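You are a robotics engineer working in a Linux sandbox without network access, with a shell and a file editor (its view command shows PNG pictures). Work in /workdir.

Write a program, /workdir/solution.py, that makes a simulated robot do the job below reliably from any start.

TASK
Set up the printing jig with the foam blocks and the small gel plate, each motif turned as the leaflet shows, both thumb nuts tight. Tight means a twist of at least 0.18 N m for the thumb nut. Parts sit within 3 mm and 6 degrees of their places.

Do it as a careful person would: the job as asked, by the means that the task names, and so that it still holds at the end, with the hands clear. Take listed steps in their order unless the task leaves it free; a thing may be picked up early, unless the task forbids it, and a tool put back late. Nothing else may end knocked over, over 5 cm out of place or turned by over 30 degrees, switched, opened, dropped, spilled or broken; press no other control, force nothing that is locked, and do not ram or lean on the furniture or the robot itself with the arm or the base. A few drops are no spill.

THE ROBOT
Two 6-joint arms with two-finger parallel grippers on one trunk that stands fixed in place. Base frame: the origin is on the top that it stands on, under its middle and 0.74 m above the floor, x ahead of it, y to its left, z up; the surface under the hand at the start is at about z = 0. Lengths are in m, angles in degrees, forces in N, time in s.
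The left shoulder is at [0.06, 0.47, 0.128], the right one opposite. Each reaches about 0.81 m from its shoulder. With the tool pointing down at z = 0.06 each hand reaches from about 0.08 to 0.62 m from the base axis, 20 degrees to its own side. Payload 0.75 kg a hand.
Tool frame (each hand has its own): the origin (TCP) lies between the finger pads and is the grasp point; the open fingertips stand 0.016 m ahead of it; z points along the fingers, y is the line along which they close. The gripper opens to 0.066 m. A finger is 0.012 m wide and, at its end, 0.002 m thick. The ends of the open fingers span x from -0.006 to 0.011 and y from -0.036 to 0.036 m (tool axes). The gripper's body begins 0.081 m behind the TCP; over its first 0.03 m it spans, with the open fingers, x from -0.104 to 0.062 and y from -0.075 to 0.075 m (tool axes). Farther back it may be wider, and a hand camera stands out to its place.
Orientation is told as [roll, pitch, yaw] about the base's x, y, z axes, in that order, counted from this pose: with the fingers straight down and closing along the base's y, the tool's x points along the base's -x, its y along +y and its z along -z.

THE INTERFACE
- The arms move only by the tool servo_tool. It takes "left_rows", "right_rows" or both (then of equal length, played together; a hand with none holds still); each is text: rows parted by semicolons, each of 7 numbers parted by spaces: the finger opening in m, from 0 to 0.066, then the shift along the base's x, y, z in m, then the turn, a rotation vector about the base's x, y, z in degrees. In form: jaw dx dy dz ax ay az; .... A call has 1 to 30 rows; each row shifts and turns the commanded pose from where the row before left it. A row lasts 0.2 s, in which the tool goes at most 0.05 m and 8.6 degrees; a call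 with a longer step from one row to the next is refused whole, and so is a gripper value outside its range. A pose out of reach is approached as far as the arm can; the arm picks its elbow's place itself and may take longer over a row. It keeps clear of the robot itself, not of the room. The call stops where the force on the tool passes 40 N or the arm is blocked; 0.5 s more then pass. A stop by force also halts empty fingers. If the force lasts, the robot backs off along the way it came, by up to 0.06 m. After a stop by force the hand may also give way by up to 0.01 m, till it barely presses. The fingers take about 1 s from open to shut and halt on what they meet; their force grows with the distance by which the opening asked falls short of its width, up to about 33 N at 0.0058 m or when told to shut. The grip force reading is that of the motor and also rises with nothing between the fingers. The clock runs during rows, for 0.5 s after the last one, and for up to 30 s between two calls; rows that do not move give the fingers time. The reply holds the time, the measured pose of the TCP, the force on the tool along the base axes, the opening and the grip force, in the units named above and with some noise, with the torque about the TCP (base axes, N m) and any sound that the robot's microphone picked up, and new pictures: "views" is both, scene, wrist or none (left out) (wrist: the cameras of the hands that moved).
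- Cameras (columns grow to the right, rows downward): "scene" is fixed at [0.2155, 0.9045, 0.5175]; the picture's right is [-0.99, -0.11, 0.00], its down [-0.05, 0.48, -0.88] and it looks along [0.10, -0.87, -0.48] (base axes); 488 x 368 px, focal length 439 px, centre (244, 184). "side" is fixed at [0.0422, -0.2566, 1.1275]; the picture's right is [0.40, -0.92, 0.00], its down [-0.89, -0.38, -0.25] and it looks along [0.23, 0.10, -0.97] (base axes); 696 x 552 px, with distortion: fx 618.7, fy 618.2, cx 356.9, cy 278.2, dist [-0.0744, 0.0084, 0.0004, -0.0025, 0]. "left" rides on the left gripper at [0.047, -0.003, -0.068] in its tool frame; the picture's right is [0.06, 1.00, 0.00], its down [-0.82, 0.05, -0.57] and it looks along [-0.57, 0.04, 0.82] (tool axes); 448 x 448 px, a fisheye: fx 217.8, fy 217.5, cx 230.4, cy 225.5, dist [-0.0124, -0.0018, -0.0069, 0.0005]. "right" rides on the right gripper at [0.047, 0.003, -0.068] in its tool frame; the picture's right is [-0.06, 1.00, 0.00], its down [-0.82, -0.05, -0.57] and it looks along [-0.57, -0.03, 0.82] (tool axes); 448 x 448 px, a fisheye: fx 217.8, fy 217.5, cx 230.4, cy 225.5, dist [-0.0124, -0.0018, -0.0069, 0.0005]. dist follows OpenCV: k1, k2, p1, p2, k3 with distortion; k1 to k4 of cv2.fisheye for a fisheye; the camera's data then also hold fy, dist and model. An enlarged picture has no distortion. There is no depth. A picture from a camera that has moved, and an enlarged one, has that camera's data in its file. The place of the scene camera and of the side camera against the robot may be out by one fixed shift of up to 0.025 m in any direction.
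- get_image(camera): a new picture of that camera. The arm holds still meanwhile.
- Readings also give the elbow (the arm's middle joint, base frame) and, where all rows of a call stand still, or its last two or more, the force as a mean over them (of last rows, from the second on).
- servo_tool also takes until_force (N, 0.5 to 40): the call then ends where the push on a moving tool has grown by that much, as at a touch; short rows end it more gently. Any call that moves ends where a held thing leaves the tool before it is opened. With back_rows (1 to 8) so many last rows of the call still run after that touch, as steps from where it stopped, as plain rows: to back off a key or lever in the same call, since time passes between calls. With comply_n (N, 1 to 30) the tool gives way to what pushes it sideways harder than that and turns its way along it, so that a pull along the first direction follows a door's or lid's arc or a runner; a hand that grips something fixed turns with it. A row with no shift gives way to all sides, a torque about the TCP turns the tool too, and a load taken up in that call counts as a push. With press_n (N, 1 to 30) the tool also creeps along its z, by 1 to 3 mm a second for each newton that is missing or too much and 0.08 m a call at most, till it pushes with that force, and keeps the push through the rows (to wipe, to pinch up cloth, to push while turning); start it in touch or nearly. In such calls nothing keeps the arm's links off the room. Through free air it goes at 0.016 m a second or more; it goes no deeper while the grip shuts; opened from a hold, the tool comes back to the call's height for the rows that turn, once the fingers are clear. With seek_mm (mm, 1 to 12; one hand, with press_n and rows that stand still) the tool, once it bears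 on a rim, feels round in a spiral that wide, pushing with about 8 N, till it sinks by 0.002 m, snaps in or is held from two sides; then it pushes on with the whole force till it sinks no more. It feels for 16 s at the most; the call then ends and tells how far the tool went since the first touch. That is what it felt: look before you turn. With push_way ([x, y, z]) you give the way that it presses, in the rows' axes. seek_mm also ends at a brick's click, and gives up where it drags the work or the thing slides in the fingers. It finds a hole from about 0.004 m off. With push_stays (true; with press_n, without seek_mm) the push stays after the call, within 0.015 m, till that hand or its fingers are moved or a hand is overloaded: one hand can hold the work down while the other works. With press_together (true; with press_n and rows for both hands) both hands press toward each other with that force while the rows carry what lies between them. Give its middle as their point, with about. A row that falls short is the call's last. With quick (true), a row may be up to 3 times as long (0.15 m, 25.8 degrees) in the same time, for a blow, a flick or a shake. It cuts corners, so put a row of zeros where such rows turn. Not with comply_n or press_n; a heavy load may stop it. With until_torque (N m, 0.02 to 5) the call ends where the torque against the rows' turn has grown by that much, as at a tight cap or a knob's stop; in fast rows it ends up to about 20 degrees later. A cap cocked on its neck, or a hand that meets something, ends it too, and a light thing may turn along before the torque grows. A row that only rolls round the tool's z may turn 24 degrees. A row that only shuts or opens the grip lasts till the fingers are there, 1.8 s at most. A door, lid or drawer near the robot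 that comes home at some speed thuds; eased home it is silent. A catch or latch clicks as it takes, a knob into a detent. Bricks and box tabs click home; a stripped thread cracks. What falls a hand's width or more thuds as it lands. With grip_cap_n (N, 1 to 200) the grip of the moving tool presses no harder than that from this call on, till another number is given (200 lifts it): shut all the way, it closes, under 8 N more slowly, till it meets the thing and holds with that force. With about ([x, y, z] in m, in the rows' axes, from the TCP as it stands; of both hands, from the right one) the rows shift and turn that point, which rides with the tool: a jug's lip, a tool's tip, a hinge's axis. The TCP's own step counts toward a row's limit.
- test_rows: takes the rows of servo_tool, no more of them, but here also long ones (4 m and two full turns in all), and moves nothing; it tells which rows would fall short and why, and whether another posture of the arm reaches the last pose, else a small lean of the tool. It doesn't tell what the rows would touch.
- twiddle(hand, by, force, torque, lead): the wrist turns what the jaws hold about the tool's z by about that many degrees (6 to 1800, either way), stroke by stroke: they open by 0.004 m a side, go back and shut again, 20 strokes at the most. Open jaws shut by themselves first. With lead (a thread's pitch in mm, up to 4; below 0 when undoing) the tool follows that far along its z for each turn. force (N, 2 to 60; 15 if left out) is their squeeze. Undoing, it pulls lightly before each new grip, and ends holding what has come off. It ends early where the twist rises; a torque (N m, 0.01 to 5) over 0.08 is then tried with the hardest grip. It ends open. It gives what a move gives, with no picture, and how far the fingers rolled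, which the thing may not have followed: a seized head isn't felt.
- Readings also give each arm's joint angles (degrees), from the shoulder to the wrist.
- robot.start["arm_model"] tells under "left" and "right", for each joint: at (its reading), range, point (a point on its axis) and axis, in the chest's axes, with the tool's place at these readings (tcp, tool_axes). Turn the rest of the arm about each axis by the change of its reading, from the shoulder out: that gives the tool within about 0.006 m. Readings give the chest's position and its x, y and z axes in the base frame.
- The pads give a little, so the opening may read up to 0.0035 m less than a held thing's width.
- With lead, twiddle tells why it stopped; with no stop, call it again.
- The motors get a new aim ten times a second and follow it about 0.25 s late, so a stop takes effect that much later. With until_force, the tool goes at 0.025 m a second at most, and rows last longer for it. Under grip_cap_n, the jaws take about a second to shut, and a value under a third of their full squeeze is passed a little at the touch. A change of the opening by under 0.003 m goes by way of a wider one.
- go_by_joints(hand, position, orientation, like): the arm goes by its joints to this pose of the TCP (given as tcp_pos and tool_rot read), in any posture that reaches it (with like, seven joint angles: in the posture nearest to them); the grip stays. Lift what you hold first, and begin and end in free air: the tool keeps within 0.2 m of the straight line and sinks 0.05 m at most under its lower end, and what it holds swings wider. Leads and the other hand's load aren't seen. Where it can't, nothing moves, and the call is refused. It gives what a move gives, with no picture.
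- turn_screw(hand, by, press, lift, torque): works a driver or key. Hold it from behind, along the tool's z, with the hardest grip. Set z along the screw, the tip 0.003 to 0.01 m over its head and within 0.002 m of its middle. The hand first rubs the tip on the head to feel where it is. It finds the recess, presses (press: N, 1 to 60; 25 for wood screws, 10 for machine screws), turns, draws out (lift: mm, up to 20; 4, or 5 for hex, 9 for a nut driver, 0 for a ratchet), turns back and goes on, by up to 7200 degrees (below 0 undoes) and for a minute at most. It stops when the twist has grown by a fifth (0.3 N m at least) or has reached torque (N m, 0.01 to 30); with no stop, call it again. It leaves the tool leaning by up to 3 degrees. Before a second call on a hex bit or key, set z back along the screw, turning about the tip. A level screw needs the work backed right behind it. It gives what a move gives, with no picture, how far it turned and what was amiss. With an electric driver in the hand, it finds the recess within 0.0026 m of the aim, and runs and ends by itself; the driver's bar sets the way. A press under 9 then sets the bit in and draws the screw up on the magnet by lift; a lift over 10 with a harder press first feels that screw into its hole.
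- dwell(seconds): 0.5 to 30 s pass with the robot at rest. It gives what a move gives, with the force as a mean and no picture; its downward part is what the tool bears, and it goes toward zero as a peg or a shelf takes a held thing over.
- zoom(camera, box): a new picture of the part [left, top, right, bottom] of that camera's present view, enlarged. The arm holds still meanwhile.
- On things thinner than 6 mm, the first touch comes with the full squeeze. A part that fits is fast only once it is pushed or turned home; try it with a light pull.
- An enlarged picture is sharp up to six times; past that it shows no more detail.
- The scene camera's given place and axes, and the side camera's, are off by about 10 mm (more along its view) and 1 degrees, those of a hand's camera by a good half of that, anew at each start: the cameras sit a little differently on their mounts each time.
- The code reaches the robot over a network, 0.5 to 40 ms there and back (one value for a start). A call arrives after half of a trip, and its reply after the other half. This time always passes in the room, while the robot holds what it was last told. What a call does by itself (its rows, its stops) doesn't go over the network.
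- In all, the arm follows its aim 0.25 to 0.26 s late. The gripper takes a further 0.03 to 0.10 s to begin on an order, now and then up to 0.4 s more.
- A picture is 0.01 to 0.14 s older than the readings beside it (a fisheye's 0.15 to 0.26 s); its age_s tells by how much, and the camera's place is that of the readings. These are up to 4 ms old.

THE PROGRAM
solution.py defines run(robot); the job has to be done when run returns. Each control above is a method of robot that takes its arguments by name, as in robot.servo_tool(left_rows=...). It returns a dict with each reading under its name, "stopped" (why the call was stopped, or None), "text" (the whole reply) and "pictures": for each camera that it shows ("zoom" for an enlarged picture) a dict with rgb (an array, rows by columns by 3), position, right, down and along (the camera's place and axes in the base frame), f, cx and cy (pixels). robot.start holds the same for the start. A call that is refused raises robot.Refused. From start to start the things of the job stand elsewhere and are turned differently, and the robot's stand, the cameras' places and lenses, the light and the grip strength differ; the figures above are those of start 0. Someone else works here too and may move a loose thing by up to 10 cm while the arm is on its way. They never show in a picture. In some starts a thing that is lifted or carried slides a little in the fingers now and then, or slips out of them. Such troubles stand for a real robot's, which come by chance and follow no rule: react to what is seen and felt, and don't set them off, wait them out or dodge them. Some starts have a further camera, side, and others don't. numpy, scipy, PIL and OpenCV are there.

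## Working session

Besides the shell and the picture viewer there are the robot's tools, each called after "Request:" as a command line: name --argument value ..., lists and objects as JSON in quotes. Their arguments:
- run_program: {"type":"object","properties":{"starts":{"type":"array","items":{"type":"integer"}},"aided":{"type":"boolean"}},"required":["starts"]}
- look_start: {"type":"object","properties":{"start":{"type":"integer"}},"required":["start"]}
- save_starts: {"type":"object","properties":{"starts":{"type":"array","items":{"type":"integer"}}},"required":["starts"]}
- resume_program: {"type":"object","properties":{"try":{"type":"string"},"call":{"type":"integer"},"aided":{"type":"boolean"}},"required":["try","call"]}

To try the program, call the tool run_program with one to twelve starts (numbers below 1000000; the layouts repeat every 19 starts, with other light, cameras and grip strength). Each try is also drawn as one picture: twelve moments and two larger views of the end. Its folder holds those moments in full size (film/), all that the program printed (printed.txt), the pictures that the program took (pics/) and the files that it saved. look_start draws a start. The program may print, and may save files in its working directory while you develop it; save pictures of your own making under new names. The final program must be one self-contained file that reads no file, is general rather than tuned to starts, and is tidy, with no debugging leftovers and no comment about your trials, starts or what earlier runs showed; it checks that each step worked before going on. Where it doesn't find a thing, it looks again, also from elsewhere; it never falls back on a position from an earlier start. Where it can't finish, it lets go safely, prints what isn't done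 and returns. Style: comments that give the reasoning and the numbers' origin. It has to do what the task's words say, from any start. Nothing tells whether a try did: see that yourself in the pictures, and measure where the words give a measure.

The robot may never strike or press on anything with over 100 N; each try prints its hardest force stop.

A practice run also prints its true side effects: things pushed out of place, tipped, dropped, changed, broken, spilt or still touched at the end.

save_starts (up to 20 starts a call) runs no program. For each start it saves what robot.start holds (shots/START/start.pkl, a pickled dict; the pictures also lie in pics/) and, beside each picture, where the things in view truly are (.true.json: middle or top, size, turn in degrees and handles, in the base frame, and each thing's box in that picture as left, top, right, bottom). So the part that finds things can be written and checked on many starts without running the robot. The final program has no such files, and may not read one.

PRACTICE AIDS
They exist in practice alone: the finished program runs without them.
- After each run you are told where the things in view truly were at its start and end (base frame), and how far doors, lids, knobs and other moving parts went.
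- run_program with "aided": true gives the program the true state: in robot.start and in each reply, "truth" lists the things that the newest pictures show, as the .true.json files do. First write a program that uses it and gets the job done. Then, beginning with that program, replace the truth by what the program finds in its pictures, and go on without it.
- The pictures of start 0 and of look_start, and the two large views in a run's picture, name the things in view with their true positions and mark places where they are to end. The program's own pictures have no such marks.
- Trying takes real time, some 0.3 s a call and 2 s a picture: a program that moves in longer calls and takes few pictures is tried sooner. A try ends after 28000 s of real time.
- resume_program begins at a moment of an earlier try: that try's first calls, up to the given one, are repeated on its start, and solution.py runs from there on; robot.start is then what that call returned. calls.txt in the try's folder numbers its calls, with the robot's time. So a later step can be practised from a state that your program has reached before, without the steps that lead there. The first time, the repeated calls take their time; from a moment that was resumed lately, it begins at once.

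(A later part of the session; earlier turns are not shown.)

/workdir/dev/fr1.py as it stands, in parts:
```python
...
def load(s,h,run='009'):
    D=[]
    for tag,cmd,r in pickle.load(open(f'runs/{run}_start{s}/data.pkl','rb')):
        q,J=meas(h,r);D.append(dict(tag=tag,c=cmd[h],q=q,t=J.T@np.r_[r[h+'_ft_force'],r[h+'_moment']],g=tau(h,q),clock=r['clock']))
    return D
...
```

Request:
run_program --starts '[116,117,118,119,120,121,122,123,124,125,126,127]'

```text
start 116: the program ran to its end; ended at 1085 s after 603 calls; force stops 0; side effects: none; picture: runs/047_start116/film.png
truly, at the start (base frame, m): printing jig middle [0.346, -0.046, 0.025], turned -175.0 degrees; pink heart block middle [0.239, 0.282, 0.017], turned 115.0 degrees; green tree block middle [0.389, 0.333, 0.017], turned -148.0 degrees; yellow house block middle [0.511, 0.365, 0.017], turned 170.0 degrees; blue fish block middle [0.286, 0.167, 0.017], turned 151.0 degrees; purple moon block middle [0.319, 0.327, 0.017], turned -40.0 degrees; orange boat block middle [0.2, 0.171, 0.017], turned -106.0 degrees; black lock bar middle [0.41, 0.4, 0.016], turned -73.0 degrees; small gel plate middle [0.329, 0.48, 0.015], turned -86.0 degrees; red paper frame middle [0.318, -0.271, 0.023], turned 6.0 degrees; thumb nut middle [0.243, -0.415, 0.014], turned 119.0 degrees; thumb nut middle [0.512, -0.509, 0.008], turned 131.0 degrees; white work board middle [0.473, 0.002, 0.007], turned -90.0 degrees; leaflet middle [0.622, 0.002, 0.139], turned -90.0 degrees
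truly, at the end (base frame, m): printing jig middle [0.346, -0.049, 0.025], turned -176.0 degrees; pink heart block middle [0.406, -0.074, 0.029], turned -176.0 degrees; green tree block middle [0.367, -0.077, 0.029], turned -176.0 degrees; yellow house block middle [0.403, -0.035, 0.029], turned -176.0 degrees; blue fish block middle [0.364, -0.038, 0.029], turned -176.0 degrees; purple moon block middle [0.4, 0.005, 0.029], turned -176.0 degrees; orange boat block middle [0.36, 0.003, 0.029], turned -176.0 degrees; black lock bar middle [0.432, -0.033, 0.028], turned -176.0 degrees; small gel plate middle [0.287, -0.043, 0.029], turned -176.0 degrees; red paper frame middle [0.346, -0.05, 0.041], turned -176.0 degrees; thumb nut middle [0.272, -0.127, 0.044], turned -173.0 degrees; thumb nut middle [0.431, -0.115, 0.044], turned -150.0 degrees; folded teal t-shirt middle [0.292, 0.736, 0.03], turned -89.0 degrees; folded teal t-shirt middle [0.298, 0.742, 0.01], turned -91.0 degrees; pink t-shirt middle [0.509, 0.752, 0.033]

start 117: the program ran to its end; ended at 1319 s after 799 calls; force stops 0; side effects: none; picture: runs/047_start117/film.png
truly, at the start (base frame, m): printing jig middle [0.379, -0.059, 0.025], turned -13.0 degrees; pink heart block middle [0.244, 0.132, 0.017], turned 87.0 degrees; green tree block middle [0.441, 0.14, 0.017], turned -76.0 degrees; yellow house block middle [0.504, 0.318, 0.017], turned -114.0 degrees; blue fish block middle [0.278, 0.303, 0.017], turned 138.0 degrees; purple moon block middle [0.316, 0.222, 0.017], turned 106.0 degrees; orange boat block middle [0.31, 0.146, 0.017], turned -158.0 degrees; black lock bar middle [0.377, 0.472, 0.01], turned 41.0 degrees; small gel plate middle [0.395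, 0.343, 0.017], turned -113.0 degrees; red paper frame middle [0.384, -0.31, 0.027], turned -90.0 degrees; thumb nut middle [0.552, -0.289, 0.014], turned -5.0 degrees; thumb nut middle [0.308, -0.522, 0.008], turned 179.0 degrees; white work board middle [0.473, -0.048, 0.007], turned -90.0 degrees; leaflet middle [0.622, -0.048, 0.139], turned -90.0 degrees
truly, at the end (base frame, m): printing jig middle [0.381, -0.056, 0.025], turned -13.0 degrees; pink heart block middle [0.331, -0.014, 0.029], turned -13.0 degrees; green tree block middle [0.37, -0.023, 0.029], turned -13.0 degrees; yellow house block middle [0.322, -0.053, 0.029], turned -13.0 degrees; blue fish block middle [0.361, -0.062, 0.029], turned -13.0 degrees; purple moon block middle [0.313, -0.092, 0.029], turned -13.0 degrees; orange boat block middle [0.351, -0.102, 0.029], turned -13.0 degrees; black lock bar middle [0.295, -0.048, 0.028], turned -13.0 degrees; small gel plate middle [0.435, -0.08, 0.029], turned -14.0 degrees; red paper frame middle [0.382, -0.055, 0.041], turned -13.0 degrees; thumb nut middle [0.475, -0.004, 0.044], turned -4.0 degrees; thumb nut middle [0.32, 0.033, 0.044], turned 180.0 degrees; folded teal t-shirt middle [0.292, 0.686, 0.03], turned -89.0 degrees; folded teal t-shirt middle [0.298, 0.692, 0.01], turned -91.0 degrees; pink t-shirt middle [0.509, 0.702, 0.033]

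start 118: the program ran to its end; ended at 1104 s after 609 calls; force stops 0; side effects: none; picture: runs/047_start118/film.png
truly, at the start (base frame, m): printing jig middle [0.234, -0.045, 0.025], turned 80.0 degrees; pink heart block middle [0.077, 0.088, 0.011], turned -120.0 degrees; green tree block middle [0.291, 0.19, 0.017], turned 72.0 degrees; yellow house block middle [0.486, 0.285, 0.017], turned 136.0 degrees; blue fish block middle [0.387, -0.147, 0.017], turned -162.0 degrees; purple moon block middle [0.248, 0.256, 0.017], turned -82.0 degrees; orange boat block middle [0.478, 0.039, 0.017], turned 16.0 degrees; black lock bar middle [0.375, 0.381, 0.016], turned 58.0 degrees; small gel plate middle [0.383, 0.29, 0.017], turned -87.0 degrees; red paper frame middle [0.288, -0.318, 0.027], turned -87.0 degrees; thumb nut middle [0.448, -0.468, 0.014], turned -40.0 degrees; thumb nut middle [0.505, -0.43, 0.014], turned -14.0 degrees; white work board middle [0.473, -0.048, 0.007], turned -90.0 degrees; leaflet middle [0.622, -0.048, 0.139], turned -90.0 degrees
truly, at the end (base frame, m): printing jig middle [0.234, -0.045, 0.025], turned 81.0 degrees; pink heart block middle [0.196, -0.097, 0.029], turned 81.0 degrees; green tree block middle [0.202, -0.058, 0.029], turned 81.0 degrees; yellow house block middle [0.235, -0.104, 0.029], turned 81.0 degrees; blue fish block middle [0.241, -0.065, 0.029], turned 81.0 degrees; purple moon block middle [0.275, -0.111, 0.029], turned 80.0 degrees; orange boat block middle [0.281, -0.071, 0.029], turned 80.0 degrees; black lock bar middle [0.23, -0.131, 0.028], turned 81.0 degrees; small gel plate middle [0.254, 0.011, 0.029], turned -99.0 degrees; red paper frame middle [0.234,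 -0.044, 0.041], turned 80.0 degrees; thumb nut middle [0.15, -0.112, 0.044], turned 161.0 degrees; thumb nut middle [0.176, 0.046, 0.044], turned -159.0 degrees; folded teal t-shirt middle [0.292, 0.686, 0.03], turned -89.0 degrees; folded teal t-shirt middle [0.298, 0.692, 0.01], turned -91.0 degrees; pink t-shirt middle [0.509, 0.702, 0.033]

start 119: the program ran to its end; ended at 1159 s after 663 calls; force stops 0; side effects: none; picture: runs/047_start119/film.png
truly, at the start (base frame, m): printing jig middle [0.364, -0.048, 0.025], turned -90.0 degrees; pink heart block middle [0.355, 0.484, 0.011], turned 107.0 degrees; green tree block middle [0.222, 0.059, 0.017], turned -144.0 degrees; yellow house block middle [0.275, 0.244, 0.017], turned 175.0 degrees; blue fish block middle [0.496, 0.216, 0.017], turned 160.0 degrees; purple moon block middle [0.419, 0.174, 0.017], turned 143.0 degrees; orange boat block middle [0.51, 0.315, 0.017], turned -128.0 degrees; black lock bar middle [0.383, 0.367, 0.016], turned -93.0 degrees; small gel plate middle [0.383, 0.29, 0.017], turned -87.0 degrees; red paper frame middle [0.249, -0.306, 0.023], turned 109.0 degrees; thumb nut middle [0.492, -0.269, 0.014], turned -56.0 degrees; thumb nut middle [0.359, -0.501, 0.014], turned 160.0 degrees; white work board middle [0.473, -0.048, 0.007], turned -90.0 degrees; leaflet middle [0.622, -0.048, 0.139], turned -90.0 degrees
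truly, at the end (base frame, m): printing jig middle [0.364, -0.048, 0.025], turned -90.0 degrees; pink heart block middle [0.394, 0.01, 0.029], turned -90.0 degrees; green tree block middle [0.394, -0.029, 0.029], turned -90.0 degrees; yellow house block middle [0.354, 0.01, 0.029], turned -90.0 degrees; blue fish block middle [0.354, -0.03, 0.029], turned -90.0 degrees; purple moon block middle [0.314, 0.01, 0.029], turned -90.0 degrees; orange boat block middle [0.315, -0.03, 0.029], turned -90.0 degrees; black lock bar middle [0.354, 0.038, 0.028], turned 90.0 degrees; small gel plate middle [0.354, -0.106, 0.029], turned 90.0 degrees; red paper frame middle [0.365, -0.047, 0.041], turned -89.0 degrees; thumb nut middle [0.437, -0.127, 0.044], turned 31.0 degrees; thumb nut middle [0.436, 0.033, 0.044], turned 89.0 degrees; folded teal t-shirt middle [0.292, 0.686, 0.03], turned -89.0 degrees; folded teal t-shirt middle [0.298, 0.692, 0.01], turned -91.0 degrees; pink t-shirt middle [0.509, 0.702, 0.033]

start 120: the program ran to its end; ended at 1119 s after 668 calls; force stops 0; side effects: none; picture: runs/047_start120/film.png
truly, at the start (base frame, m): printing jig middle [0.364, -0.048, 0.025], turned -90.0 degrees; pink heart block middle [0.42, 0.462, 0.011], turned -64.0 degrees; green tree block middle [0.321, 0.276, 0.017], turned 178.0 degrees; yellow house block middle [0.241, 0.274, 0.017], turned 31.0 degrees; blue fish block middle [0.218, 0.029, 0.017], turned 28.0 degrees; purple moon block middle [0.223, 0.185, 0.017], turned -115.0 degrees; orange boat block middle [0.365, 0.199, 0.017], turned -72.0 degrees; black lock bar middle [0.275, 0.379, 0.016], turned -111.0 degrees; small gel plate middle [0.514, 0.307, 0.017],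 turned -72.0 degrees; red paper frame middle [0.384, -0.31, 0.027], turned -90.0 degrees; thumb nut middle [0.515, -0.468, 0.014], turned 144.0 degrees; thumb nut middle [0.276, -0.449, 0.014], turned -122.0 degrees; white work board middle [0.473, -0.048, 0.007], turned -90.0 degrees; leaflet middle [0.622, -0.048, 0.139], turned -90.0 degrees
truly, at the end (base frame, m): printing jig middle [0.364, -0.05, 0.025], turned -91.0 degrees; pink heart block middle [0.394, 0.007, 0.029], turned -91.0 degrees; green tree block middle [0.394, -0.032, 0.029], turned -91.0 degrees; yellow house block middle [0.355, 0.008, 0.029], turned -91.0 degrees; blue fish block middle [0.354, -0.032, 0.029], turned -91.0 degrees; purple moon block middle [0.314, 0.009, 0.029], turned -91.0 degrees; orange boat block middle [0.314, -0.031, 0.029], turned -91.0 degrees; black lock bar middle [0.354, 0.036, 0.028], turned 89.0 degrees; small gel plate middle [0.352, -0.108, 0.029], turned 89.0 degrees; red paper frame middle [0.364, -0.049, 0.041], turned -91.0 degrees; thumb nut middle [0.437, 0.029, 0.044], turned 105.0 degrees; thumb nut middle [0.435, -0.131, 0.044], turned 59.0 degrees; folded teal t-shirt middle [0.292, 0.686, 0.03], turned -89.0 degrees; pink t-shirt middle [0.509, 0.702, 0.033]

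start 121: the program ran to its end; ended at 1053 s after 577 calls; force stops 0; side effects: none; picture: runs/047_start121/film.png
truly, at the start (base frame, m): printing jig middle [0.336, -0.048, 0.025], turned -78.0 degrees; pink heart block middle [0.254, 0.275, 0.017], turned 14.0 degrees; green tree block middle [0.418, 0.127, 0.017], turned -82.0 degrees; yellow house block middle [0.474, 0.479, 0.011], turned 80.0 degrees; blue fish block middle [0.32, 0.31, 0.017], turned -52.0 degrees; purple moon block middle [0.204, 0.14, 0.017], turned -146.0 degrees; orange boat block middle [0.508, 0.205, 0.017], turned -141.0 degrees; black lock bar middle [0.321, 0.219, 0.016], turned 87.0 degrees; small gel plate middle [0.504, 0.354, 0.017], turned -165.0 degrees; red paper frame middle [0.353, -0.326, 0.023], turned -170.0 degrees; thumb nut middle [0.501, -0.549, 0.008], turned -26.0 degrees; thumb nut middle [0.516, -0.458, 0.014], turned -28.0 degrees; white work board middle [0.473, -0.048, 0.007], turned -90.0 degrees; leaflet middle [0.622, -0.048, 0.139], turned -90.0 degrees
truly, at the end (base frame, m): printing jig middle [0.334, -0.05, 0.025], turned -79.0 degrees; pink heart block middle [0.352, 0.012, 0.029], turned -79.0 degrees; green tree block middle [0.359, -0.027, 0.029], turned -79.0 degrees; yellow house block middle [0.313, 0.005, 0.029], turned -79.0 degrees; blue fish block middle [0.32, -0.034, 0.029], turned -79.0 degrees; purple moon block middle [0.272, -0.003, 0.029], turned -79.0 degrees; orange boat block middle [0.281, -0.042, 0.029], turned -79.0 degrees; black lock bar middle [0.307, 0.032, 0.028], turned -79.0 degrees; small gel plate middle [0.334, -0.11, 0.029], turned 101.0 degrees; red paper frame middle [0.333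, -0.051, 0.041], turned -79.0 degrees; thumb nut middle [0.39, 0.042, 0.044], turned 50.0 degrees; thumb nut middle [0.419, -0.115, 0.044], turned 146.0 degrees; folded teal t-shirt middle [0.292, 0.686, 0.03], turned -89.0 degrees; folded teal t-shirt middle [0.298, 0.692, 0.01], turned -91.0 degrees; pink t-shirt middle [0.509, 0.702, 0.033]

start 122: the program ran to its end; ended at 1052 s after 570 calls; force stops 0; side effects: none; picture: runs/047_start122/film.png
truly, at the start (base frame, m): printing jig middle [0.288, -0.058, 0.025], turned 98.0 degrees; pink heart block middle [0.511, 0.289, 0.017], turned 113.0 degrees; green tree block middle [0.207, 0.227, 0.017], turned 97.0 degrees; yellow house block middle [0.413, 0.194, 0.017], turned -143.0 degrees; blue fish block middle [0.321, 0.217, 0.017], turned -93.0 degrees; purple moon block middle [0.242, 0.291, 0.017], turned 173.0 degrees; orange boat block middle [0.442, -0.104, 0.017], turned -6.0 degrees; black lock bar middle [0.268, 0.423, 0.015], turned 115.0 degrees; small gel plate middle [0.457, 0.367, 0.017], turned 78.0 degrees; red paper frame middle [0.384, -0.31, 0.027], turned -90.0 degrees; thumb nut middle [0.249, -0.276, 0.014], turned -26.0 degrees; thumb nut middle [0.448, -0.451, 0.014], turned -22.0 degrees; white work board middle [0.473, -0.048, 0.007], turned -90.0 degrees; leaflet middle [0.622, -0.048, 0.139], turned -90.0 degrees
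truly, at the end (base frame, m): printing jig middle [0.287, -0.059, 0.025], turned 99.0 degrees; pink heart block middle [0.266, -0.121, 0.029], turned 99.0 degrees; green tree block middle [0.261, -0.082, 0.029], turned 99.0 degrees; yellow house block middle [0.306, -0.115, 0.029], turned 99.0 degrees; blue fish block middle [0.3, -0.076, 0.029], turned 99.0 degrees; purple moon block middle [0.346, -0.109, 0.029], turned 98.0 degrees; orange boat block middle [0.339, -0.07, 0.029], turned 98.0 degrees; black lock bar middle [0.311, -0.142, 0.028], turned 98.0 degrees; small gel plate middle [0.289, 0.0, 0.029], turned 98.0 degrees; red paper frame middle [0.287, -0.059, 0.041], turned 98.0 degrees; thumb nut middle [0.228, -0.149, 0.044], turned 169.0 degrees; thumb nut middle [0.204, 0.009, 0.044], turned -178.0 degrees; folded teal t-shirt middle [0.292, 0.686, 0.03], turned -89.0 degrees; pink t-shirt middle [0.509, 0.702, 0.033]

start 123: the program ran to its end; ended at 1142 s after 622 calls; force stops 0; side effects: none; picture: runs/047_start123/film.png
truly, at the start (base frame, m): printing jig middle [0.211, -0.068, 0.025], turned -17.0 degrees; pink heart block middle [0.426, 0.073, 0.017], turned -166.0 degrees; green tree block middle [0.165, 0.123, 0.011], turned -83.0 degrees; yellow house block middle [0.308, 0.165, 0.017], turned 144.0 degrees; blue fish block middle [0.486, 0.358, 0.017], turned -14.0 degrees; purple moon block middle [0.279, 0.376, 0.017], turned 71.0 degrees; orange boat block middle [0.542, 0.208, 0.017], turned 31.0 degrees; black lock bar middle [0.478, 0.461, 0.01], turned 86.0 degrees; small gel plate middle [0.383, 0.332, 0.017], turned -71.0 degrees; red paper frame middle [0.384, -0.31, 0.027], turned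 -90.0 degrees; thumb nut middle [0.426, -0.161, 0.014], turned -150.0 degrees; thumb nut middle [0.305, -0.457, 0.014], turned 87.0 degrees; white work board middle [0.473, -0.048, 0.007], turned -90.0 degrees; leaflet middle [0.622, -0.048, 0.139], turned -90.0 degrees
truly, at the end (base frame, m): printing jig middle [0.211, -0.066, 0.025], turned -16.0 degrees; pink heart block middle [0.164, -0.022, 0.029], turned -16.0 degrees; green tree block middle [0.202, -0.033, 0.029], turned -16.0 degrees; yellow house block middle [0.152, -0.06, 0.029], turned -16.0 degrees; blue fish block middle [0.19, -0.071, 0.029], turned -16.0 degrees; purple moon block middle [0.141, -0.099, 0.029], turned -16.0 degrees; orange boat block middle [0.179, -0.111, 0.029], turned -16.0 degrees; black lock bar middle [0.124, -0.053, 0.028], turned 164.0 degrees; small gel plate middle [0.264, -0.094, 0.029], turned 164.0 degrees; red paper frame middle [0.211, -0.066, 0.041], turned -16.0 degrees; thumb nut middle [0.308, -0.02, 0.044], turned 130.0 degrees; thumb nut middle [0.154, 0.025, 0.044], turned 106.0 degrees; folded teal t-shirt middle [0.292, 0.686, 0.03], turned -89.0 degrees; pink t-shirt middle [0.509, 0.702, 0.033]

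start 124: the program ran to its end; ended at 1180 s after 675 calls; force stops 0; side effects: none; picture: runs/047_start124/film.png
truly, at the start (base frame, m): printing jig middle [0.364, -0.048, 0.025], turned -90.0 degrees; pink heart block middle [0.381, 0.379, 0.017], turned 114.0 degrees; green tree block middle [0.31, 0.191, 0.017], turned -148.0 degrees; yellow house block middle [0.208, -0.007, 0.017], turned 146.0 degrees; blue fish block middle [0.484, 0.325, 0.017], turned 27.0 degrees; purple moon block middle [0.294, 0.392, 0.017], turned 15.0 degrees; orange boat block middle [0.512, 0.202, 0.017], turned 163.0 degrees; black lock bar middle [0.236, 0.27, 0.016], turned -153.0 degrees; small gel plate middle [0.383, 0.29, 0.017], turned -87.0 degrees; red paper frame middle [0.34, -0.527, 0.018], turned -18.0 degrees; thumb nut middle [0.222, -0.366, 0.014], turned 89.0 degrees; thumb nut middle [0.235, -0.295, 0.014], turned 40.0 degrees; white work board middle [0.473, -0.048, 0.007], turned -90.0 degrees; leaflet middle [0.622, -0.048, 0.139], turned -90.0 degrees
truly, at the end (base frame, m): printing jig middle [0.364, -0.049, 0.025], turned -90.0 degrees; pink heart block middle [0.394, 0.009, 0.029], turned -90.0 degrees; green tree block middle [0.394, -0.031, 0.029], turned -90.0 degrees; yellow house block middle [0.354, 0.009, 0.029], turned -90.0 degrees; blue fish block middle [0.354, -0.031, 0.029], turned -90.0 degrees; purple moon block middle [0.314, 0.009, 0.029], turned -90.0 degrees; orange boat block middle [0.315, -0.031, 0.029], turned -90.0 degrees; black lock bar middle [0.353, 0.036, 0.028], turned 90.0 degrees; small gel plate middle [0.353, -0.108, 0.029], turned 90.0 degrees; red paper frame middle [0.364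, -0.049, 0.041], turned -90.0 degrees; thumb nut middle [0.436, 0.031, 0.044], turned -132.0 degrees; thumb nut middle [0.436, -0.129, 0.044], turned 84.0 degrees; folded teal t-shirt middle [0.292, 0.686, 0.03], turned -89.0 degrees; folded teal t-shirt middle [0.298, 0.692, 0.01], turned -91.0 degrees; pink t-shirt middle [0.509, 0.702, 0.033]

start 125: the program ran to its end; ended at 1076 s after 607 calls; force stops 0; side effects: none; picture: runs/047_start125/film.png
truly, at the start (base frame, m): printing jig middle [0.293, -0.067, 0.025], turned -1.0 degrees; pink heart block middle [0.328, 0.262, 0.017], turned -126.0 degrees; green tree block middle [0.261, 0.308, 0.017], turned 33.0 degrees; yellow house block middle [0.522, 0.319, 0.017], turned 59.0 degrees; blue fish block middle [0.463, 0.127, 0.017], turned 3.0 degrees; purple moon block middle [0.444, 0.433, 0.014], turned 73.0 degrees; orange boat block middle [0.453, -0.107, 0.017], turned 56.0 degrees; black lock bar middle [0.249, 0.165, 0.016], turned 125.0 degrees; small gel plate middle [0.324, 0.074, 0.017], turned -85.0 degrees; red paper frame middle [0.384, -0.31, 0.027], turned -90.0 degrees; thumb nut middle [0.274, -0.449, 0.014], turned -16.0 degrees; thumb nut middle [0.486, -0.557, 0.008], turned -44.0 degrees; white work board middle [0.473, -0.048, 0.007], turned -90.0 degrees; leaflet middle [0.622, -0.048, 0.139], turned -90.0 degrees
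truly, at the end (base frame, m): printing jig middle [0.294, -0.07, 0.025], turned -2.0 degrees; pink heart block middle [0.237, -0.039, 0.029], turned -2.0 degrees; green tree block middle [0.277, -0.04, 0.029], turned -2.0 degrees; yellow house block middle [0.235, -0.079, 0.029], turned -2.0 degrees; blue fish block middle [0.275, -0.08, 0.029], turned -2.0 degrees; purple moon block middle [0.234, -0.12, 0.029], turned -2.0 degrees; orange boat block middle [0.274, -0.12, 0.029], turned -2.0 degrees; black lock bar middle [0.206, -0.079, 0.028], turned 178.0 degrees; small gel plate middle [0.352, -0.084, 0.029], turned 178.0 degrees; red paper frame middle [0.295, -0.069, 0.041], turned -2.0 degrees; thumb nut middle [0.376, -0.001, 0.044], turned 163.0 degrees; thumb nut middle [0.216, 0.005, 0.044], turned 59.0 degrees; folded teal t-shirt middle [0.292, 0.686, 0.03], turned -89.0 degrees; folded teal t-shirt middle [0.298, 0.692, 0.01], turned -91.0 degrees; pink t-shirt middle [0.509, 0.702, 0.033]

start 126: the program ran to its end; ended at 1421 s after 781 calls; force stops 0; side effects: none; picture: runs/047_start126/film.png
truly, at the start (base frame, m): printing jig middle [0.249, 0.011, 0.025], turned 7.0 degrees; pink heart block middle [0.341, 0.226, 0.017], turned 85.0 degrees; green tree block middle [0.225, 0.37, 0.017], turned 75.0 degrees; yellow house block middle [0.192, 0.287, 0.017], turned -166.0 degrees; blue fish block middle [0.159, 0.222, 0.017], turned 127.0 degrees; purple moon block middle [0.389, 0.482, 0.014], turned 6.0 degrees; orange boat block middle [0.295, 0.478, 0.015], turned 57.0 degrees; black lock bar middle [0.357, 0.15, 0.016], turned -88.0 degrees; small gel plate middle [0.38, 0.335, 0.017], turned -78.0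 degrees; red paper frame middle [0.179, -0.252, 0.019], turned -141.0 degrees; thumb nut middle [0.474, -0.412, 0.014], turned -39.0 degrees; thumb nut middle [0.454, -0.273, 0.014], turned 109.0 degrees; white work board middle [0.423, 0.002, 0.007], turned -90.0 degrees; leaflet middle [0.572, 0.002, 0.139], turned -90.0 degrees
truly, at the end (base frame, m): printing jig middle [0.247, 0.008, 0.025], turned 9.0 degrees; pink heart block middle [0.184, 0.028, 0.034], turned 9.0 degrees; green tree block middle [0.224, 0.035, 0.029], turned 9.0 degrees; yellow house block middle [0.191, -0.013, 0.029], turned 9.0 degrees; blue fish block middle [0.231, -0.005, 0.029], turned 9.0 degrees; purple moon block middle [0.198, -0.052, 0.029], turned 9.0 degrees; orange boat block middle [0.237, -0.046, 0.029], turned 9.0 degrees; black lock bar middle [0.163, -0.018, 0.028], turned 10.0 degrees; small gel plate middle [0.306, 0.006, 0.029], turned 9.0 degrees; red paper frame middle [0.247, 0.009, 0.041], turned 9.0 degrees; thumb nut middle [0.315, 0.092, 0.044], turned -137.0 degrees; thumb nut middle [0.157, 0.067, 0.044], turned -175.0 degrees; folded teal t-shirt middle [0.242, 0.736, 0.03], turned -89.0 degrees; folded teal t-shirt middle [0.248, 0.742, 0.01], turned -91.0 degrees; pink t-shirt middle [0.459, 0.752, 0.033]

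start 127: the program ran to its end; ended at 1185 s after 594 calls; force stops 1, the hardest at 135 N; side effects: pj heart on the floor; pj tree on the floor; pj nut0 on the floor; picture: runs/047_start127/film.png
truly, at the start (base frame, m): printing jig middle [0.314, 0.002, 0.025], turned -90.0 degrees; pink heart block middle [0.31, 0.34, 0.017], turned 97.0 degrees; green tree block middle [0.228, 0.259, 0.017], turned 53.0 degrees; yellow house block middle [0.338, 0.262, 0.017], turned -175.0 degrees; blue fish block middle [0.172, 0.141, 0.017], turned 90.0 degrees; purple moon block middle [0.164, 0.06, 0.017], turned -68.0 degrees; orange boat block middle [0.195, 0.367, 0.017], turned -176.0 degrees; black lock bar middle [0.457, 0.463, 0.016], turned -168.0 degrees; small gel plate middle [0.304, 0.496, 0.015], turned -22.0 degrees; red paper frame middle [0.201, -0.273, 0.023], turned -145.0 degrees; thumb nut middle [0.43, -0.434, 0.014], turned -152.0 degrees; thumb nut middle [0.466, -0.341, 0.014], turned -90.0 degrees; white work board middle [0.423, 0.002, 0.007], turned -90.0 degrees; leaflet middle [0.572, 0.002, 0.139], turned -90.0 degrees
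truly, at the end (base frame, m): printing jig middle [-2.008, 1.011, 0.041], turned -90.0 degrees; pink heart block middle [-2.827, -0.261, -0.729], turned 26.0 degrees; green tree block middle [-1.996, -0.05, -0.729], turned -148.0 degrees; yellow house block middle [0.354, 0.006, 0.017], turned -122.0 degrees; blue fish block middle [0.373, 0.239, 0.017], turned -159.0 degrees; purple moon block middle [0.625, -0.436, 0.027], turned 60.0 degrees; orange boat block middle [0.504, 0.085, 0.028], turned 90.0 degrees; black lock bar middle [0.551, -0.427, 0.016], turned -88.0 degrees; small gel plate middle [-0.015, 2.413, 0.011], turned -119.0 degrees; red paper frame middle [0.476, 0.025, 0.065], turned 90.0 degrees; thumb nut middle [-1.188, -0.387, -0.728], turned 46.0 degrees; thumb nut middle [-1.936, 0.931, 0.059], turned -35.0 degrees; folded teal t-shirt middle [0.242, 0.736, 0.03], turned -89.0 degrees; folded teal t-shirt middle [0.248, 0.742, 0.01], turned -91.0 degrees; pink t-shirt middle [0.459, 0.752, 0.033]
Not done: other nut. Stopped at the other nut: the other nut is not to be found.
```

View /workdir/runs/047_start127/film.png

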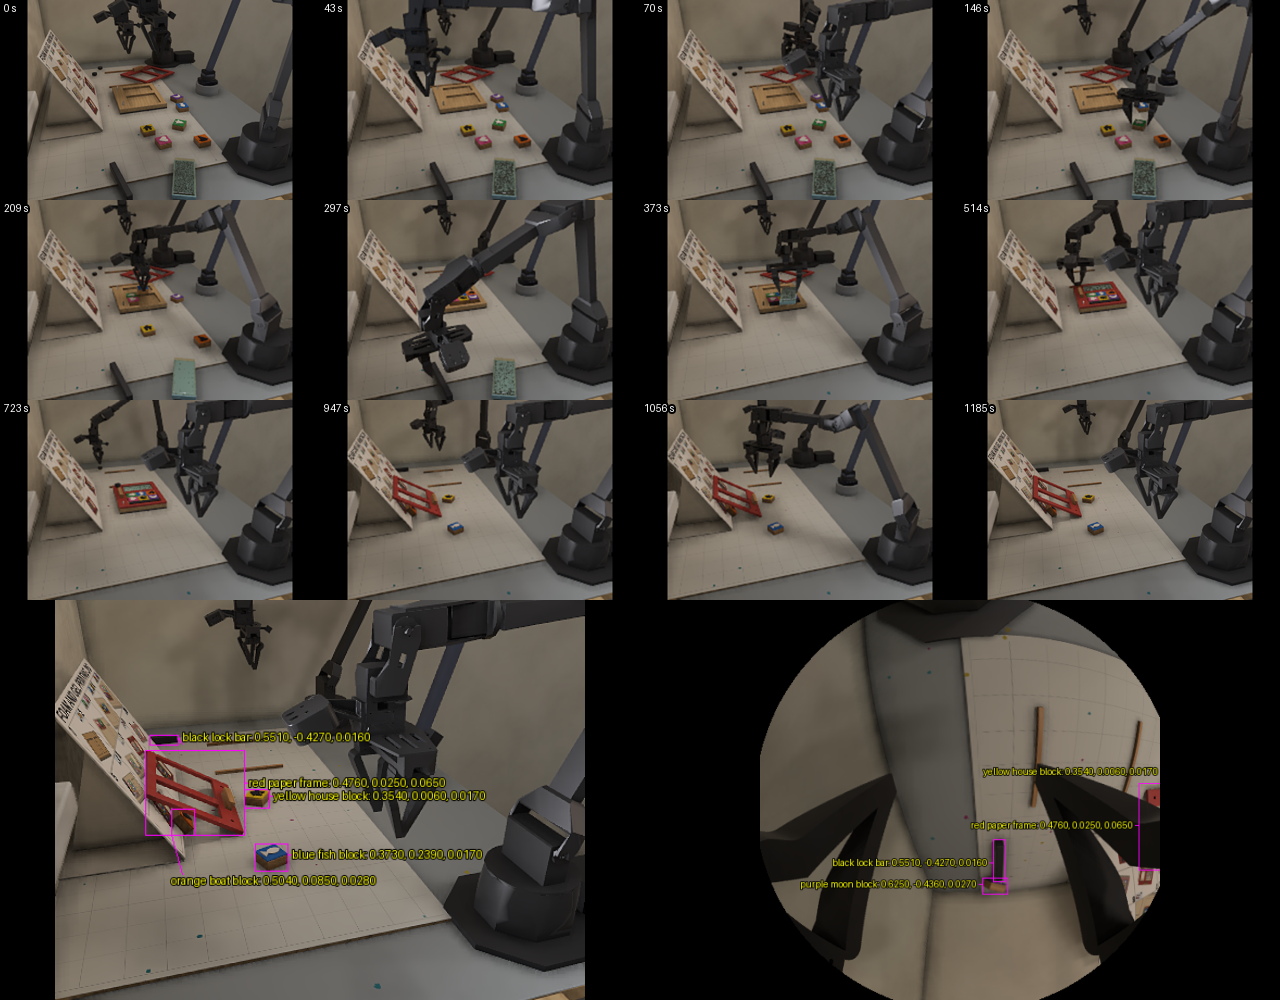

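```bash
cd /workdir/runs/047_start127 && ls . film | head -40; ls pics | wc -l; grep -n -i -E "stop|sound|thud" calls.txt | cut -c1-400 | head; echo; tail -n 80 calls.txt | cut -c1-200 | head -5; ls ../ | grep _start56
```

```text
.:
calls.txt
film
film.png
pics
printed.txt
solution.py

film:
00_0s.png
01_43s.png
02_70s.png
03_146s.png
04_209s.png
05_297s.png
06_373s.png
07_514s.png
08_723s.png
09_947s.png
10_1056s.png
11_1185s.png
310

515 995.2 s servo_tool
516 995.2 s get_image
517 997.9 s servo_tool
518 997.9 s get_image
519 1001.5 s servo_tool
031_start56
032_start56
```

```bash
cd /workdir/runs/047_start127 && head -5 calls.txt; awk '$2>700 && $2<960' calls.txt | awk '{printf "%s:%s:%s ", $1,$2,substr($4,1,1); if (NF>4) print $0}' | fold -w 200; echo; ls pics | tail -130 | tr '\n' ' ' | sed 's/_right.json//g' | cut -c1-1500; echo; grep -n -B25 -A6 'STOPPED' ../031_start56/say.txt | cut -c1-200 | head -60
```

```text
1 4.4 s servo_tool
2 7.7 s servo_tool
3 7.7 s get_image
4 11.8 s servo_tool
5 11.8 s get_image
384:700.9:s 385:702.0:s 386:703.2:s 387:704.3:s 388:705.0:s 389:706.4:s 390:707.9:s 391:712.2:s 392:712.2:g 393:723.3:s 394:723.3:g 395:725.3:s 396:726.8:s 397:728.3:s 398:734.5:s 399:734.6:g 400:736.
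4:s 401:737.7:s 402:739.2:s 403:746.3:s 404:750.2:s 405:750.2:g 406:753.3:s 407:754.8:s 408:755.7:s 409:756.6:s 410:758.0:s 411:762.8:s 412:762.8:g 413:765.1:s 414:766.0:s 415:766.9:s 416:767.8:s 417:
769.4:s 418:770.3:s 419:771.4:s 420:774.6:s 421:781.4:s 422:783.1:s 423:783.1:g 424:790.9:s 425:792.8:s 426:792.8:g 427:800.4:s 428:800.4:g 429:806.3:s 430:806.3:g 431:809.8:s 432:809.9:g 433:815.0:s 
434:815.0:g 435:819.7:s 436:819.7:g 437:822.9:s 438:822.9:g 439:826.8:s 440:826.8:g 441:828.8:s 442:832.1:s 443:832.1:g 444:836.5:s 445:836.5:g 446:838.8:s 447:838.8:g 448:841.6:s 449:841.6:g 450:844.
6:s 451:844.6:g 452:848.4:s 453:848.5:g 454:851.3:s 455:857.7:s 456:857.7:g 457:863.3:s 458:863.3:g 459:868.1:s 460:868.1:g 461:874.0:s 462:874.0:g 463:880.8:s 464:880.8:g 465:884.4:s 466:884.5:g 467:
888.2:s 468:888.2:g 469:893.6:s 470:897.2:s 471:897.2:g 472:901.5:s 473:901.5:g 474:904.4:s 475:904.4:g 476:908.1:s 477:908.1:g 478:915.1:s 479:915.1:g 480:920.6:s 481:920.6:g 482:928.6:s 483:931.0:s 
484:931.0:g 485:937.4:s 486:937.4:g 487:941.6:s 488:941.6:g 489:943.8:s 490:943.8:g 491:946.8:s 492:946.8:g 493:949.6:s 494:949.6:g 495:953.4:s 496:953.4:g 497:956.3:s 
503_left.json 503_left.png 505_left.json 505_left.png 507_left.json 507_left.png 509_left.json 509_left.png 511_left.json 511_left.png 513_left.json 513_left.png 515_left.json 515_left.png 519 519_right.png 521 521_right.png 523 523_right.png 525 525_right.png 527 527_right.png 529 529_right.png 532 532_right.png 534 534_right.png 536 536_right.png 538 538_right.png 541 541_right.png 543 543_right.png 545 545_right.png 548_left.json 548_left.png 550_left.json 550_left.png 552_left.json 552_left.png 554_left.json 554_left.png 556_left.json 556_left.png 558_left.json 558_left.png 560_left.json 560_left.png 563 563_right.png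 565 565_right.png 568 568_right.png 570 570_right.png 573_left.json 573_left.png 575_left.json 575_left.png 577_left.json 577_left.png 579_left.json 579_left.png 581_left.json 581_left.png 583_left.json 583_left.png 585_left.json 585_left.png 587_left.json 587_left.png 590_left.json 590_left.png 593_left.json 593_left.png 595_left.json 595_left.png 597_left.json 597_left.png 599_left.json 599_left.png 601_left.json 601_left.png 603_left.json 603_left.png 605_left.json 605_left.png 607_left.json 607_left.png 610 610_right.png 612 612_right.png 614 614_right.png 617 617_right.png 619 619_right.png 621 621_right.png 624_left.json 624_left.png 626_left.json 626_left.png 628_left.json 628_left.png 630_left.json 630_left.png 632_left.json 632_left.png 634_left.json 634_left.png 636_left.json 636_left.png 639 639_right.png 642 642_right.png 644 644_right.png 646 64

162-[392 742s p61]   turn 168 M 0.101 net -0.008 q5 1.13 [-0.76 -0.47 -1.49] 23.50
163-[394 744s p61]   turn 216 M 0.382 net 0.273 q5 48.42 [-1.04  0.01 -1.34] 23.50
164-[395 745s p61]   turn 220 M 0.475 net 0.365 q5 52.22 [-0.97  0.04 -1.44] 23.50
165-[399 752s p62] NUT 44 0.71 [-0.29  0.17 -0.3 ] [ 0.12 -0.1 ] expected 0.00
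166-[399 752s p62] plan other nut ('right', 0, 0, 8) 69.50 [240.  20.  22.]
167-[401 761s p63]   doubt other nut 44 0.84
168-[401 761s p63] seen other nut [-0.27 -0.36 -0.  ] [1.16 0.79 0.62] tilt 0.00 z 21.14 0.04
169-[404 766s p63] grip [ 1.37 -1.03 -1.16] width 24.30
170-[406 771s p64] hold other nut 31 0.67 [-0.1   0.15  0.  ] [ 0.56 -1.22 -0.23] tip in part [-1.97  1.23 -6.6 ] w 24.30
171-[409 776s p64] plan other nut ('left', 0, -5, 8) 44.50 True
172-[412 785s p65]   doubt other nut 44 0.82
173-[412 785s p65] seen other nut [ 0.    0.   -0.03] [ 1.13 -1.03 -0.3 ] tilt 0.00 z 21.70 0.04
174-[414 790s p65]   settle [ 0.09 -0.42  1.68]
175-[416 793s p65] grip [-0.25  0.36 -0.05] width 24.20
176-[418 796s p66] hold other nut 31 0.74 [-0.    1.48  0.  ] [-0.14 -0.61  0.04] tip in part [ 1.36  0.61 -7.91] w 24.20
177-[418 796s p66] stud 2 0.46 [ 0.15  0.   -0.  ]
178-[420 798s p67] hold other nut 31 0.76 [-0.09  0.9   0.01] [ 0.31 -0.13 -0.23] tip in part [ 1.18  0.75 -7.67] w 24.20
179-[420 798s p67] stud 2 0.44 [ 0.12  0.03 -0.  ]
180-[422 800s p68] hold other nut 33 0.73 [-0.02  0.74  0.  ] [-0.33  0.06  0.42] tip in part [ 1.61  0.7  -8.06] w 24.20
181-[422 800s p68]   doubt jig 483 0.70
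182-[422 800s p68] stud 12 0.66 [-0.07 -0.52 -0.  ]
183-[423 802s p68]   settle [ 0.32 -0.27  2.75]
184-[424 802s p68]   settle [-0.45  0.97 -1.29]
185-[425 803s p68]   settle [ 0.43 -0.13 -1.17]
186-[429 808s p68] HEARD heard: thud, thud, thud, thud
187:[429 808s p68] STOPPED stopped in row 3 (left hand): the force on the tool passed its limit at 40 N (the readings are from after the stop); the commanded pose is now the measured one
188-[429 808s p68] SETBACK stopped in row 3 (left hand): the force on the tool passed its limit at 40 N (the readings are from after the stop); the commanded pose is now the measured one
189-[432 812s p69] hold other nut 30 0.45 [0.  0.4 0. ] [ 2.05 -0.45  0.67] tip in part [-0.38  1.15 -8.73] w 23.50
190-[435 817s p69] plan other nut ('left', 270, -5, 8) 54.36 True
191-[437 822s p70]   doubt other nut 44 0.15
192-[437 822s p70] seen other nut [0. 0. 0.] [-11.68  -1.5   -1.07] tilt 0.00 z 20.93 0.04
193-[440 829s p70] grip [-0.98 -0.8   0.52] width 24.20
```

```bash
cd /workdir/runs/047_start127 && ls pics/*.png | sed 's/pics\///; s/.png//' | tr '\n' ' ' | cut -c1-1200; echo; cat /workdir/dev/show.py; cat /workdir/dev/dbg.py; cat /workdir/dev/main_tight.py | head -60; ls /workdir/shots | head -3; python3 -c "
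import json,glob
f=sorted(glob.glob('/workdir/shots/0/pics/*.true.json'))[0]
for t in json.load(open(f)):
    print(t)
" | cut -c1-400 | head -20
```

```text
000_left 000_right 000_scene 000_side 004_left 006_left 009_left 012_left 014_left 017_left 020_left 022_left 025_left 027_left 030_left 034_right 036_right 039_right 042_right 045_right 047_right 050_right 052_right 055_right 057_right 061_right 065_left 073_left 081_left 083_left 091_left 098_left 101_left 108_left 115_left 119_left 124_left 132_left 134_left 140_left 149_left 151_left 156_left 164_left 166_left 172_left 179_left 187_left 190_left 193_left 195_left 197_left 200_left 202_left 204_left 206_left 213_left 223_left 234_right 240_right 253_right 255_right 263_right 265_right 293_right 318_right 343_right 368_right 392_right 416_right 435_right 438_right 443_right 449_left 457_left 468_left 471_left 473_left 476_left 478_left 480_left 482_left 484_left 486_left 489_right 491_right 493_right 495_right 497_right 499_right 503_left 505_left 507_left 509_left 511_left 513_left 515_left 519_right 521_right 523_right 525_right 527_right 529_right 532_right 534_right 536_right 538_right 541_right 543_right 545_right 548_left 550_left 552_left 554_left 556_left 558_left 560_left 563_right 565_right 568_right 570_right 573_left 575_left 577_left 579_left 581_left 583_left 585_le

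"""show.py run call,call,... [scale] : logged pictures with their fits"""
exec(open('/workdir/dev/lib.py').read())
run=sys.argv[1]; want=[int(c) for c in sys.argv[2].split(',')]; sc=float(sys.argv[3]) if len(sys.argv)>3 else 1.2
V=overlays(run); ims=[]
for c in want:
    v=min(V,key=lambda v:abs(v.call-c)); im=drawn(v,3)
    if len(sys.argv)>4:
        l,t,r,b=[3*int(x) for x in sys.argv[4].split(',')]; im=im[t:b,l:r]
    im=cv2.resize(im,None,fx=sc/3,fy=sc/3,interpolation=cv2.INTER_AREA)
    cv2.putText(im,str(v.call),(2,14),0,0.5,(0,255,255)); ims.append(im)
    print(v.call,[(n,se,round(sh,2)) for n,T,se,sh in v.fits])
n=max(1,min(len(ims),1600//ims[0].shape[1]))
while len(ims)%n: ims.append(ims[0]*0)
cv2.imwrite('/workdir/dev/s.png',np.vstack([np.hstack(ims[i:i+n]) for i in range(0,len(ims),n)]))
import pickle, traceback
LOG = []


def log(kind, *items):
    def pack(x):
        if isinstance(x, dict) and 'rgb' in x:
            return dict(x, rgb=cv2.imencode('.png', x['rgb'])[1])
        return x.copy() if isinstance(x, np.ndarray) else x
    with open('log.pkl', 'ab') as f:
        pickle.dump((kind, CLOCK[0], CLOCK[1]) + tuple(pack(x) for x in items), f)


def say(*items):
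    with open('say.txt', 'a') as f, np.printoptions(suppress=True, precision=2, linewidth=200):
        print(f'[{CLOCK[1]} {CLOCK[0]:.0f}s p{CLOCK[2]}]', *[f'{x:.2f}' if isinstance(x, float) else x for x in items], file=f)


CLOCK = [0, 0, 0]


class Counted:
    def __init__(self, robot):
        self.robot, self.start, self.Refused = robot, robot.start, robot.Refused

    def __getattr__(self, name):
        def call(**kw):
            r = getattr(self.robot, name)(**kw)
            CLOCK[0], CLOCK[1], CLOCK[2] = r.get('clock', CLOCK[0]), CLOCK[1] + 1, CLOCK[2] + (name in ('get_image', 'zoom'))
            if r.get('truth'):
                log('truth', r['truth'])
            return r
        return call


def state_of(job):
    keep = ('offsets', 'mount', 'white', 'told_mount', 'command', 'side', 'unsure', 'jaw', 'q', 'width')
    return dict(clock=list(CLOCK), arms=[{k: getattr(a, k) for k in keep} for a in job.arms], board=job.scene.board,
                parts={n: p.T for n, p in job.scene.parts.items()}, fitted=[p.name for p in job.scene.fitted],
                busy=[a.hand for a in job.busy])


def restore(robot, path):
    S = pickle.load(open(path, 'rb'))
    job = Job.__new__(Job)
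    job.robot, job.scene, job.held, job.arms, job.source, job.chosen = robot, Scene(), None, [], None, None
    for hand, d in zip(('left', 'right'), S['arms']):
        a = Arm.__new__(Arm)
        a.robot, a.hand, a.roll_torques = robot, hand, [0.09] * 3
        a.__dict__.update(d)
        job.arms.append(a)
    job.busy = [a for a in job.arms if a.hand in S['busy']]
    job.scene.set_board(S['board'])
    for n, T in S['parts'].items():
        job.scene.parts[n].T = T
    job.scene.fitted = [job.scene.parts[n] for n in S['fitted']]
    if 'bar' in S['fitted']:
        all_fitted = job.scene.fitted
        job.scene.fitted = [p for p in all_fitted if p.name not in NUTS]
        for p in job.scene.fitted:
            p.T = np.eye(4)
        job.scene.lock()
        job.scene.fitted = all_fitted
    CLOCK[:] = S['clock']
    return job


def dump(job):
    pickle.dump(state_of(job), open(f'state_{len(job.scene.fitted)}_{CLOCK[1]}.pkl', 'wb'))


def run(robot):
    job = Job(Counted(robot))
    try:
        job.survey()
        for name in SEATS:
            job.fit_part(job.scene.parts[name])
        for name in NUTS:
            part = job.scene.parts[name]
            strokes = [(g, g.stroke(raised(job.seat(part), 4 * MM))) for g in all_grasps(job.scene, job.arms, part, turns=(0,))]
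            grasp, turns = max(strokes, key=lambda s: len(s[1]) - 0.15 * s[0].cost)
            arm = grasp.arm
            turns = turns[len(turns) // 2:]
            job.nut_height(grasp, turns[0], 0)
            part.T = job.seat(part) @ turns[0]

            def truth():
                t = job.robot.get_image(camera=arm.hand).get('truth', [])
                return [(x['name'], x['centre'], x['yaw']) for x in t if 'nut' in x['name'] or 'jig' in x['name']]
            job.travel(arm, arm.over(part.T @ grasp.G, HOVER), OPEN)
            say(name, grasp.label, truth())
            job.close_on(grasp, grasp.width + 12 * MM)
            say('shut', arm.roll_torque, truth())
            for k in range(1, 12):
                arm.follow([raised(job.seat(part) @ turns[0] @ pose(rz(-k * 1.5 * DEG)), -3 * MM) @ grasp.G], free=False, rest=0)
                say('turn', k * 1.5, 'q5 %.1f M %.3f' % (arm.q[5] / DEG, arm.roll_torque), truth())
            job.let_go(arm, grasp.width + 12 * MM)
        job.finish()
    except Exception:
        say(traceback.format_exc())
0
1
10
time_s
things
```

```bash
cd /workdir && python3 -c "
import json,glob
f=sorted(glob.glob('/workdir/shots/0/pics/*.true.json'))[0]
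for t in json.load(open(f))['things']:
    print(t)
" | cut -c1-300 | head -4
python3 - <<'EOF'
import cv2, numpy as np
d='/workdir/runs/047_start127/pics/'
ims=[cv2.imread(d+f) for f in ('435_right.png','457_left.png','468_left.png')]
cv2.imwrite('/workdir/dev/s.png',np.hstack([cv2.resize(i,None,fx=1.15,fy=1.15,interpolation=cv2.INTER_CUBIC) for i in ims]))
EOF
cat > solution.py <<'EOF'
import numpy as np
def show(tag, r, robot):
    t = robot.get_image(camera='side').get('truth', []) + robot.get_image(camera='left').get('truth', [])
    print(tag, r['clock'], r['left_tcp_pos'], r['left_tool_rot'], r['left_ft_force'], r['left_moment'], r['left_grip_width'], r.get('stopped'))
    seen=set()
    for x in t:
        k=(x['name'],tuple(x['centre']))
        if any(w in x['name'] for w in ('nut','jig','frame')) and k not in seen:
            seen.add(k); print('    ', {a:b for a,b in x.items() if a not in ('box','handles')})
def run(robot):
    show('start', robot.start, robot)
    for k in range(8):
        r = robot.servo_tool(left_rows='0 0 0 0 0 0 -4')
        show(k, r, robot)
        if r['stopped']: break
EOF
```

```text
{'name': 'printing jig', 'centre': [0.3, -0.103, 0.025], 'size': [0.22, 0.182, 0.038], 'yaw': -177.0, 'tilt': 0, 'foot_top_z': [0.006, 0.044], 'box': [16, 14, 203, 200]}
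{'name': 'pink heart block', 'centre': [0.427, 0.321, 0.017], 'size': [0.04, 0.04, 0.022], 'yaw': -86.0, 'tilt': 0, 'foot_top_z': [0.006, 0.028], 'box': [367, 189, 394, 216]}
{'name': 'green tree block', 'centre': [0.175, 0.126, 0.013], 'size': [0.04, 0.04, 0.022], 'yaw': -61.0, 'tilt': 7, 'foot_top_z': [0.0, 0.027], 'box': [270, 3, 324, 47]}
{'name': 'yellow house block', 'centre': [0.466, 0.013, 0.017], 'size': [0.04, 0.04, 0.022], 'yaw': -150.0, 'tilt': 0, 'foot_top_z': [0.006, 0.028], 'box': [182, 199, 220, 236]}
```

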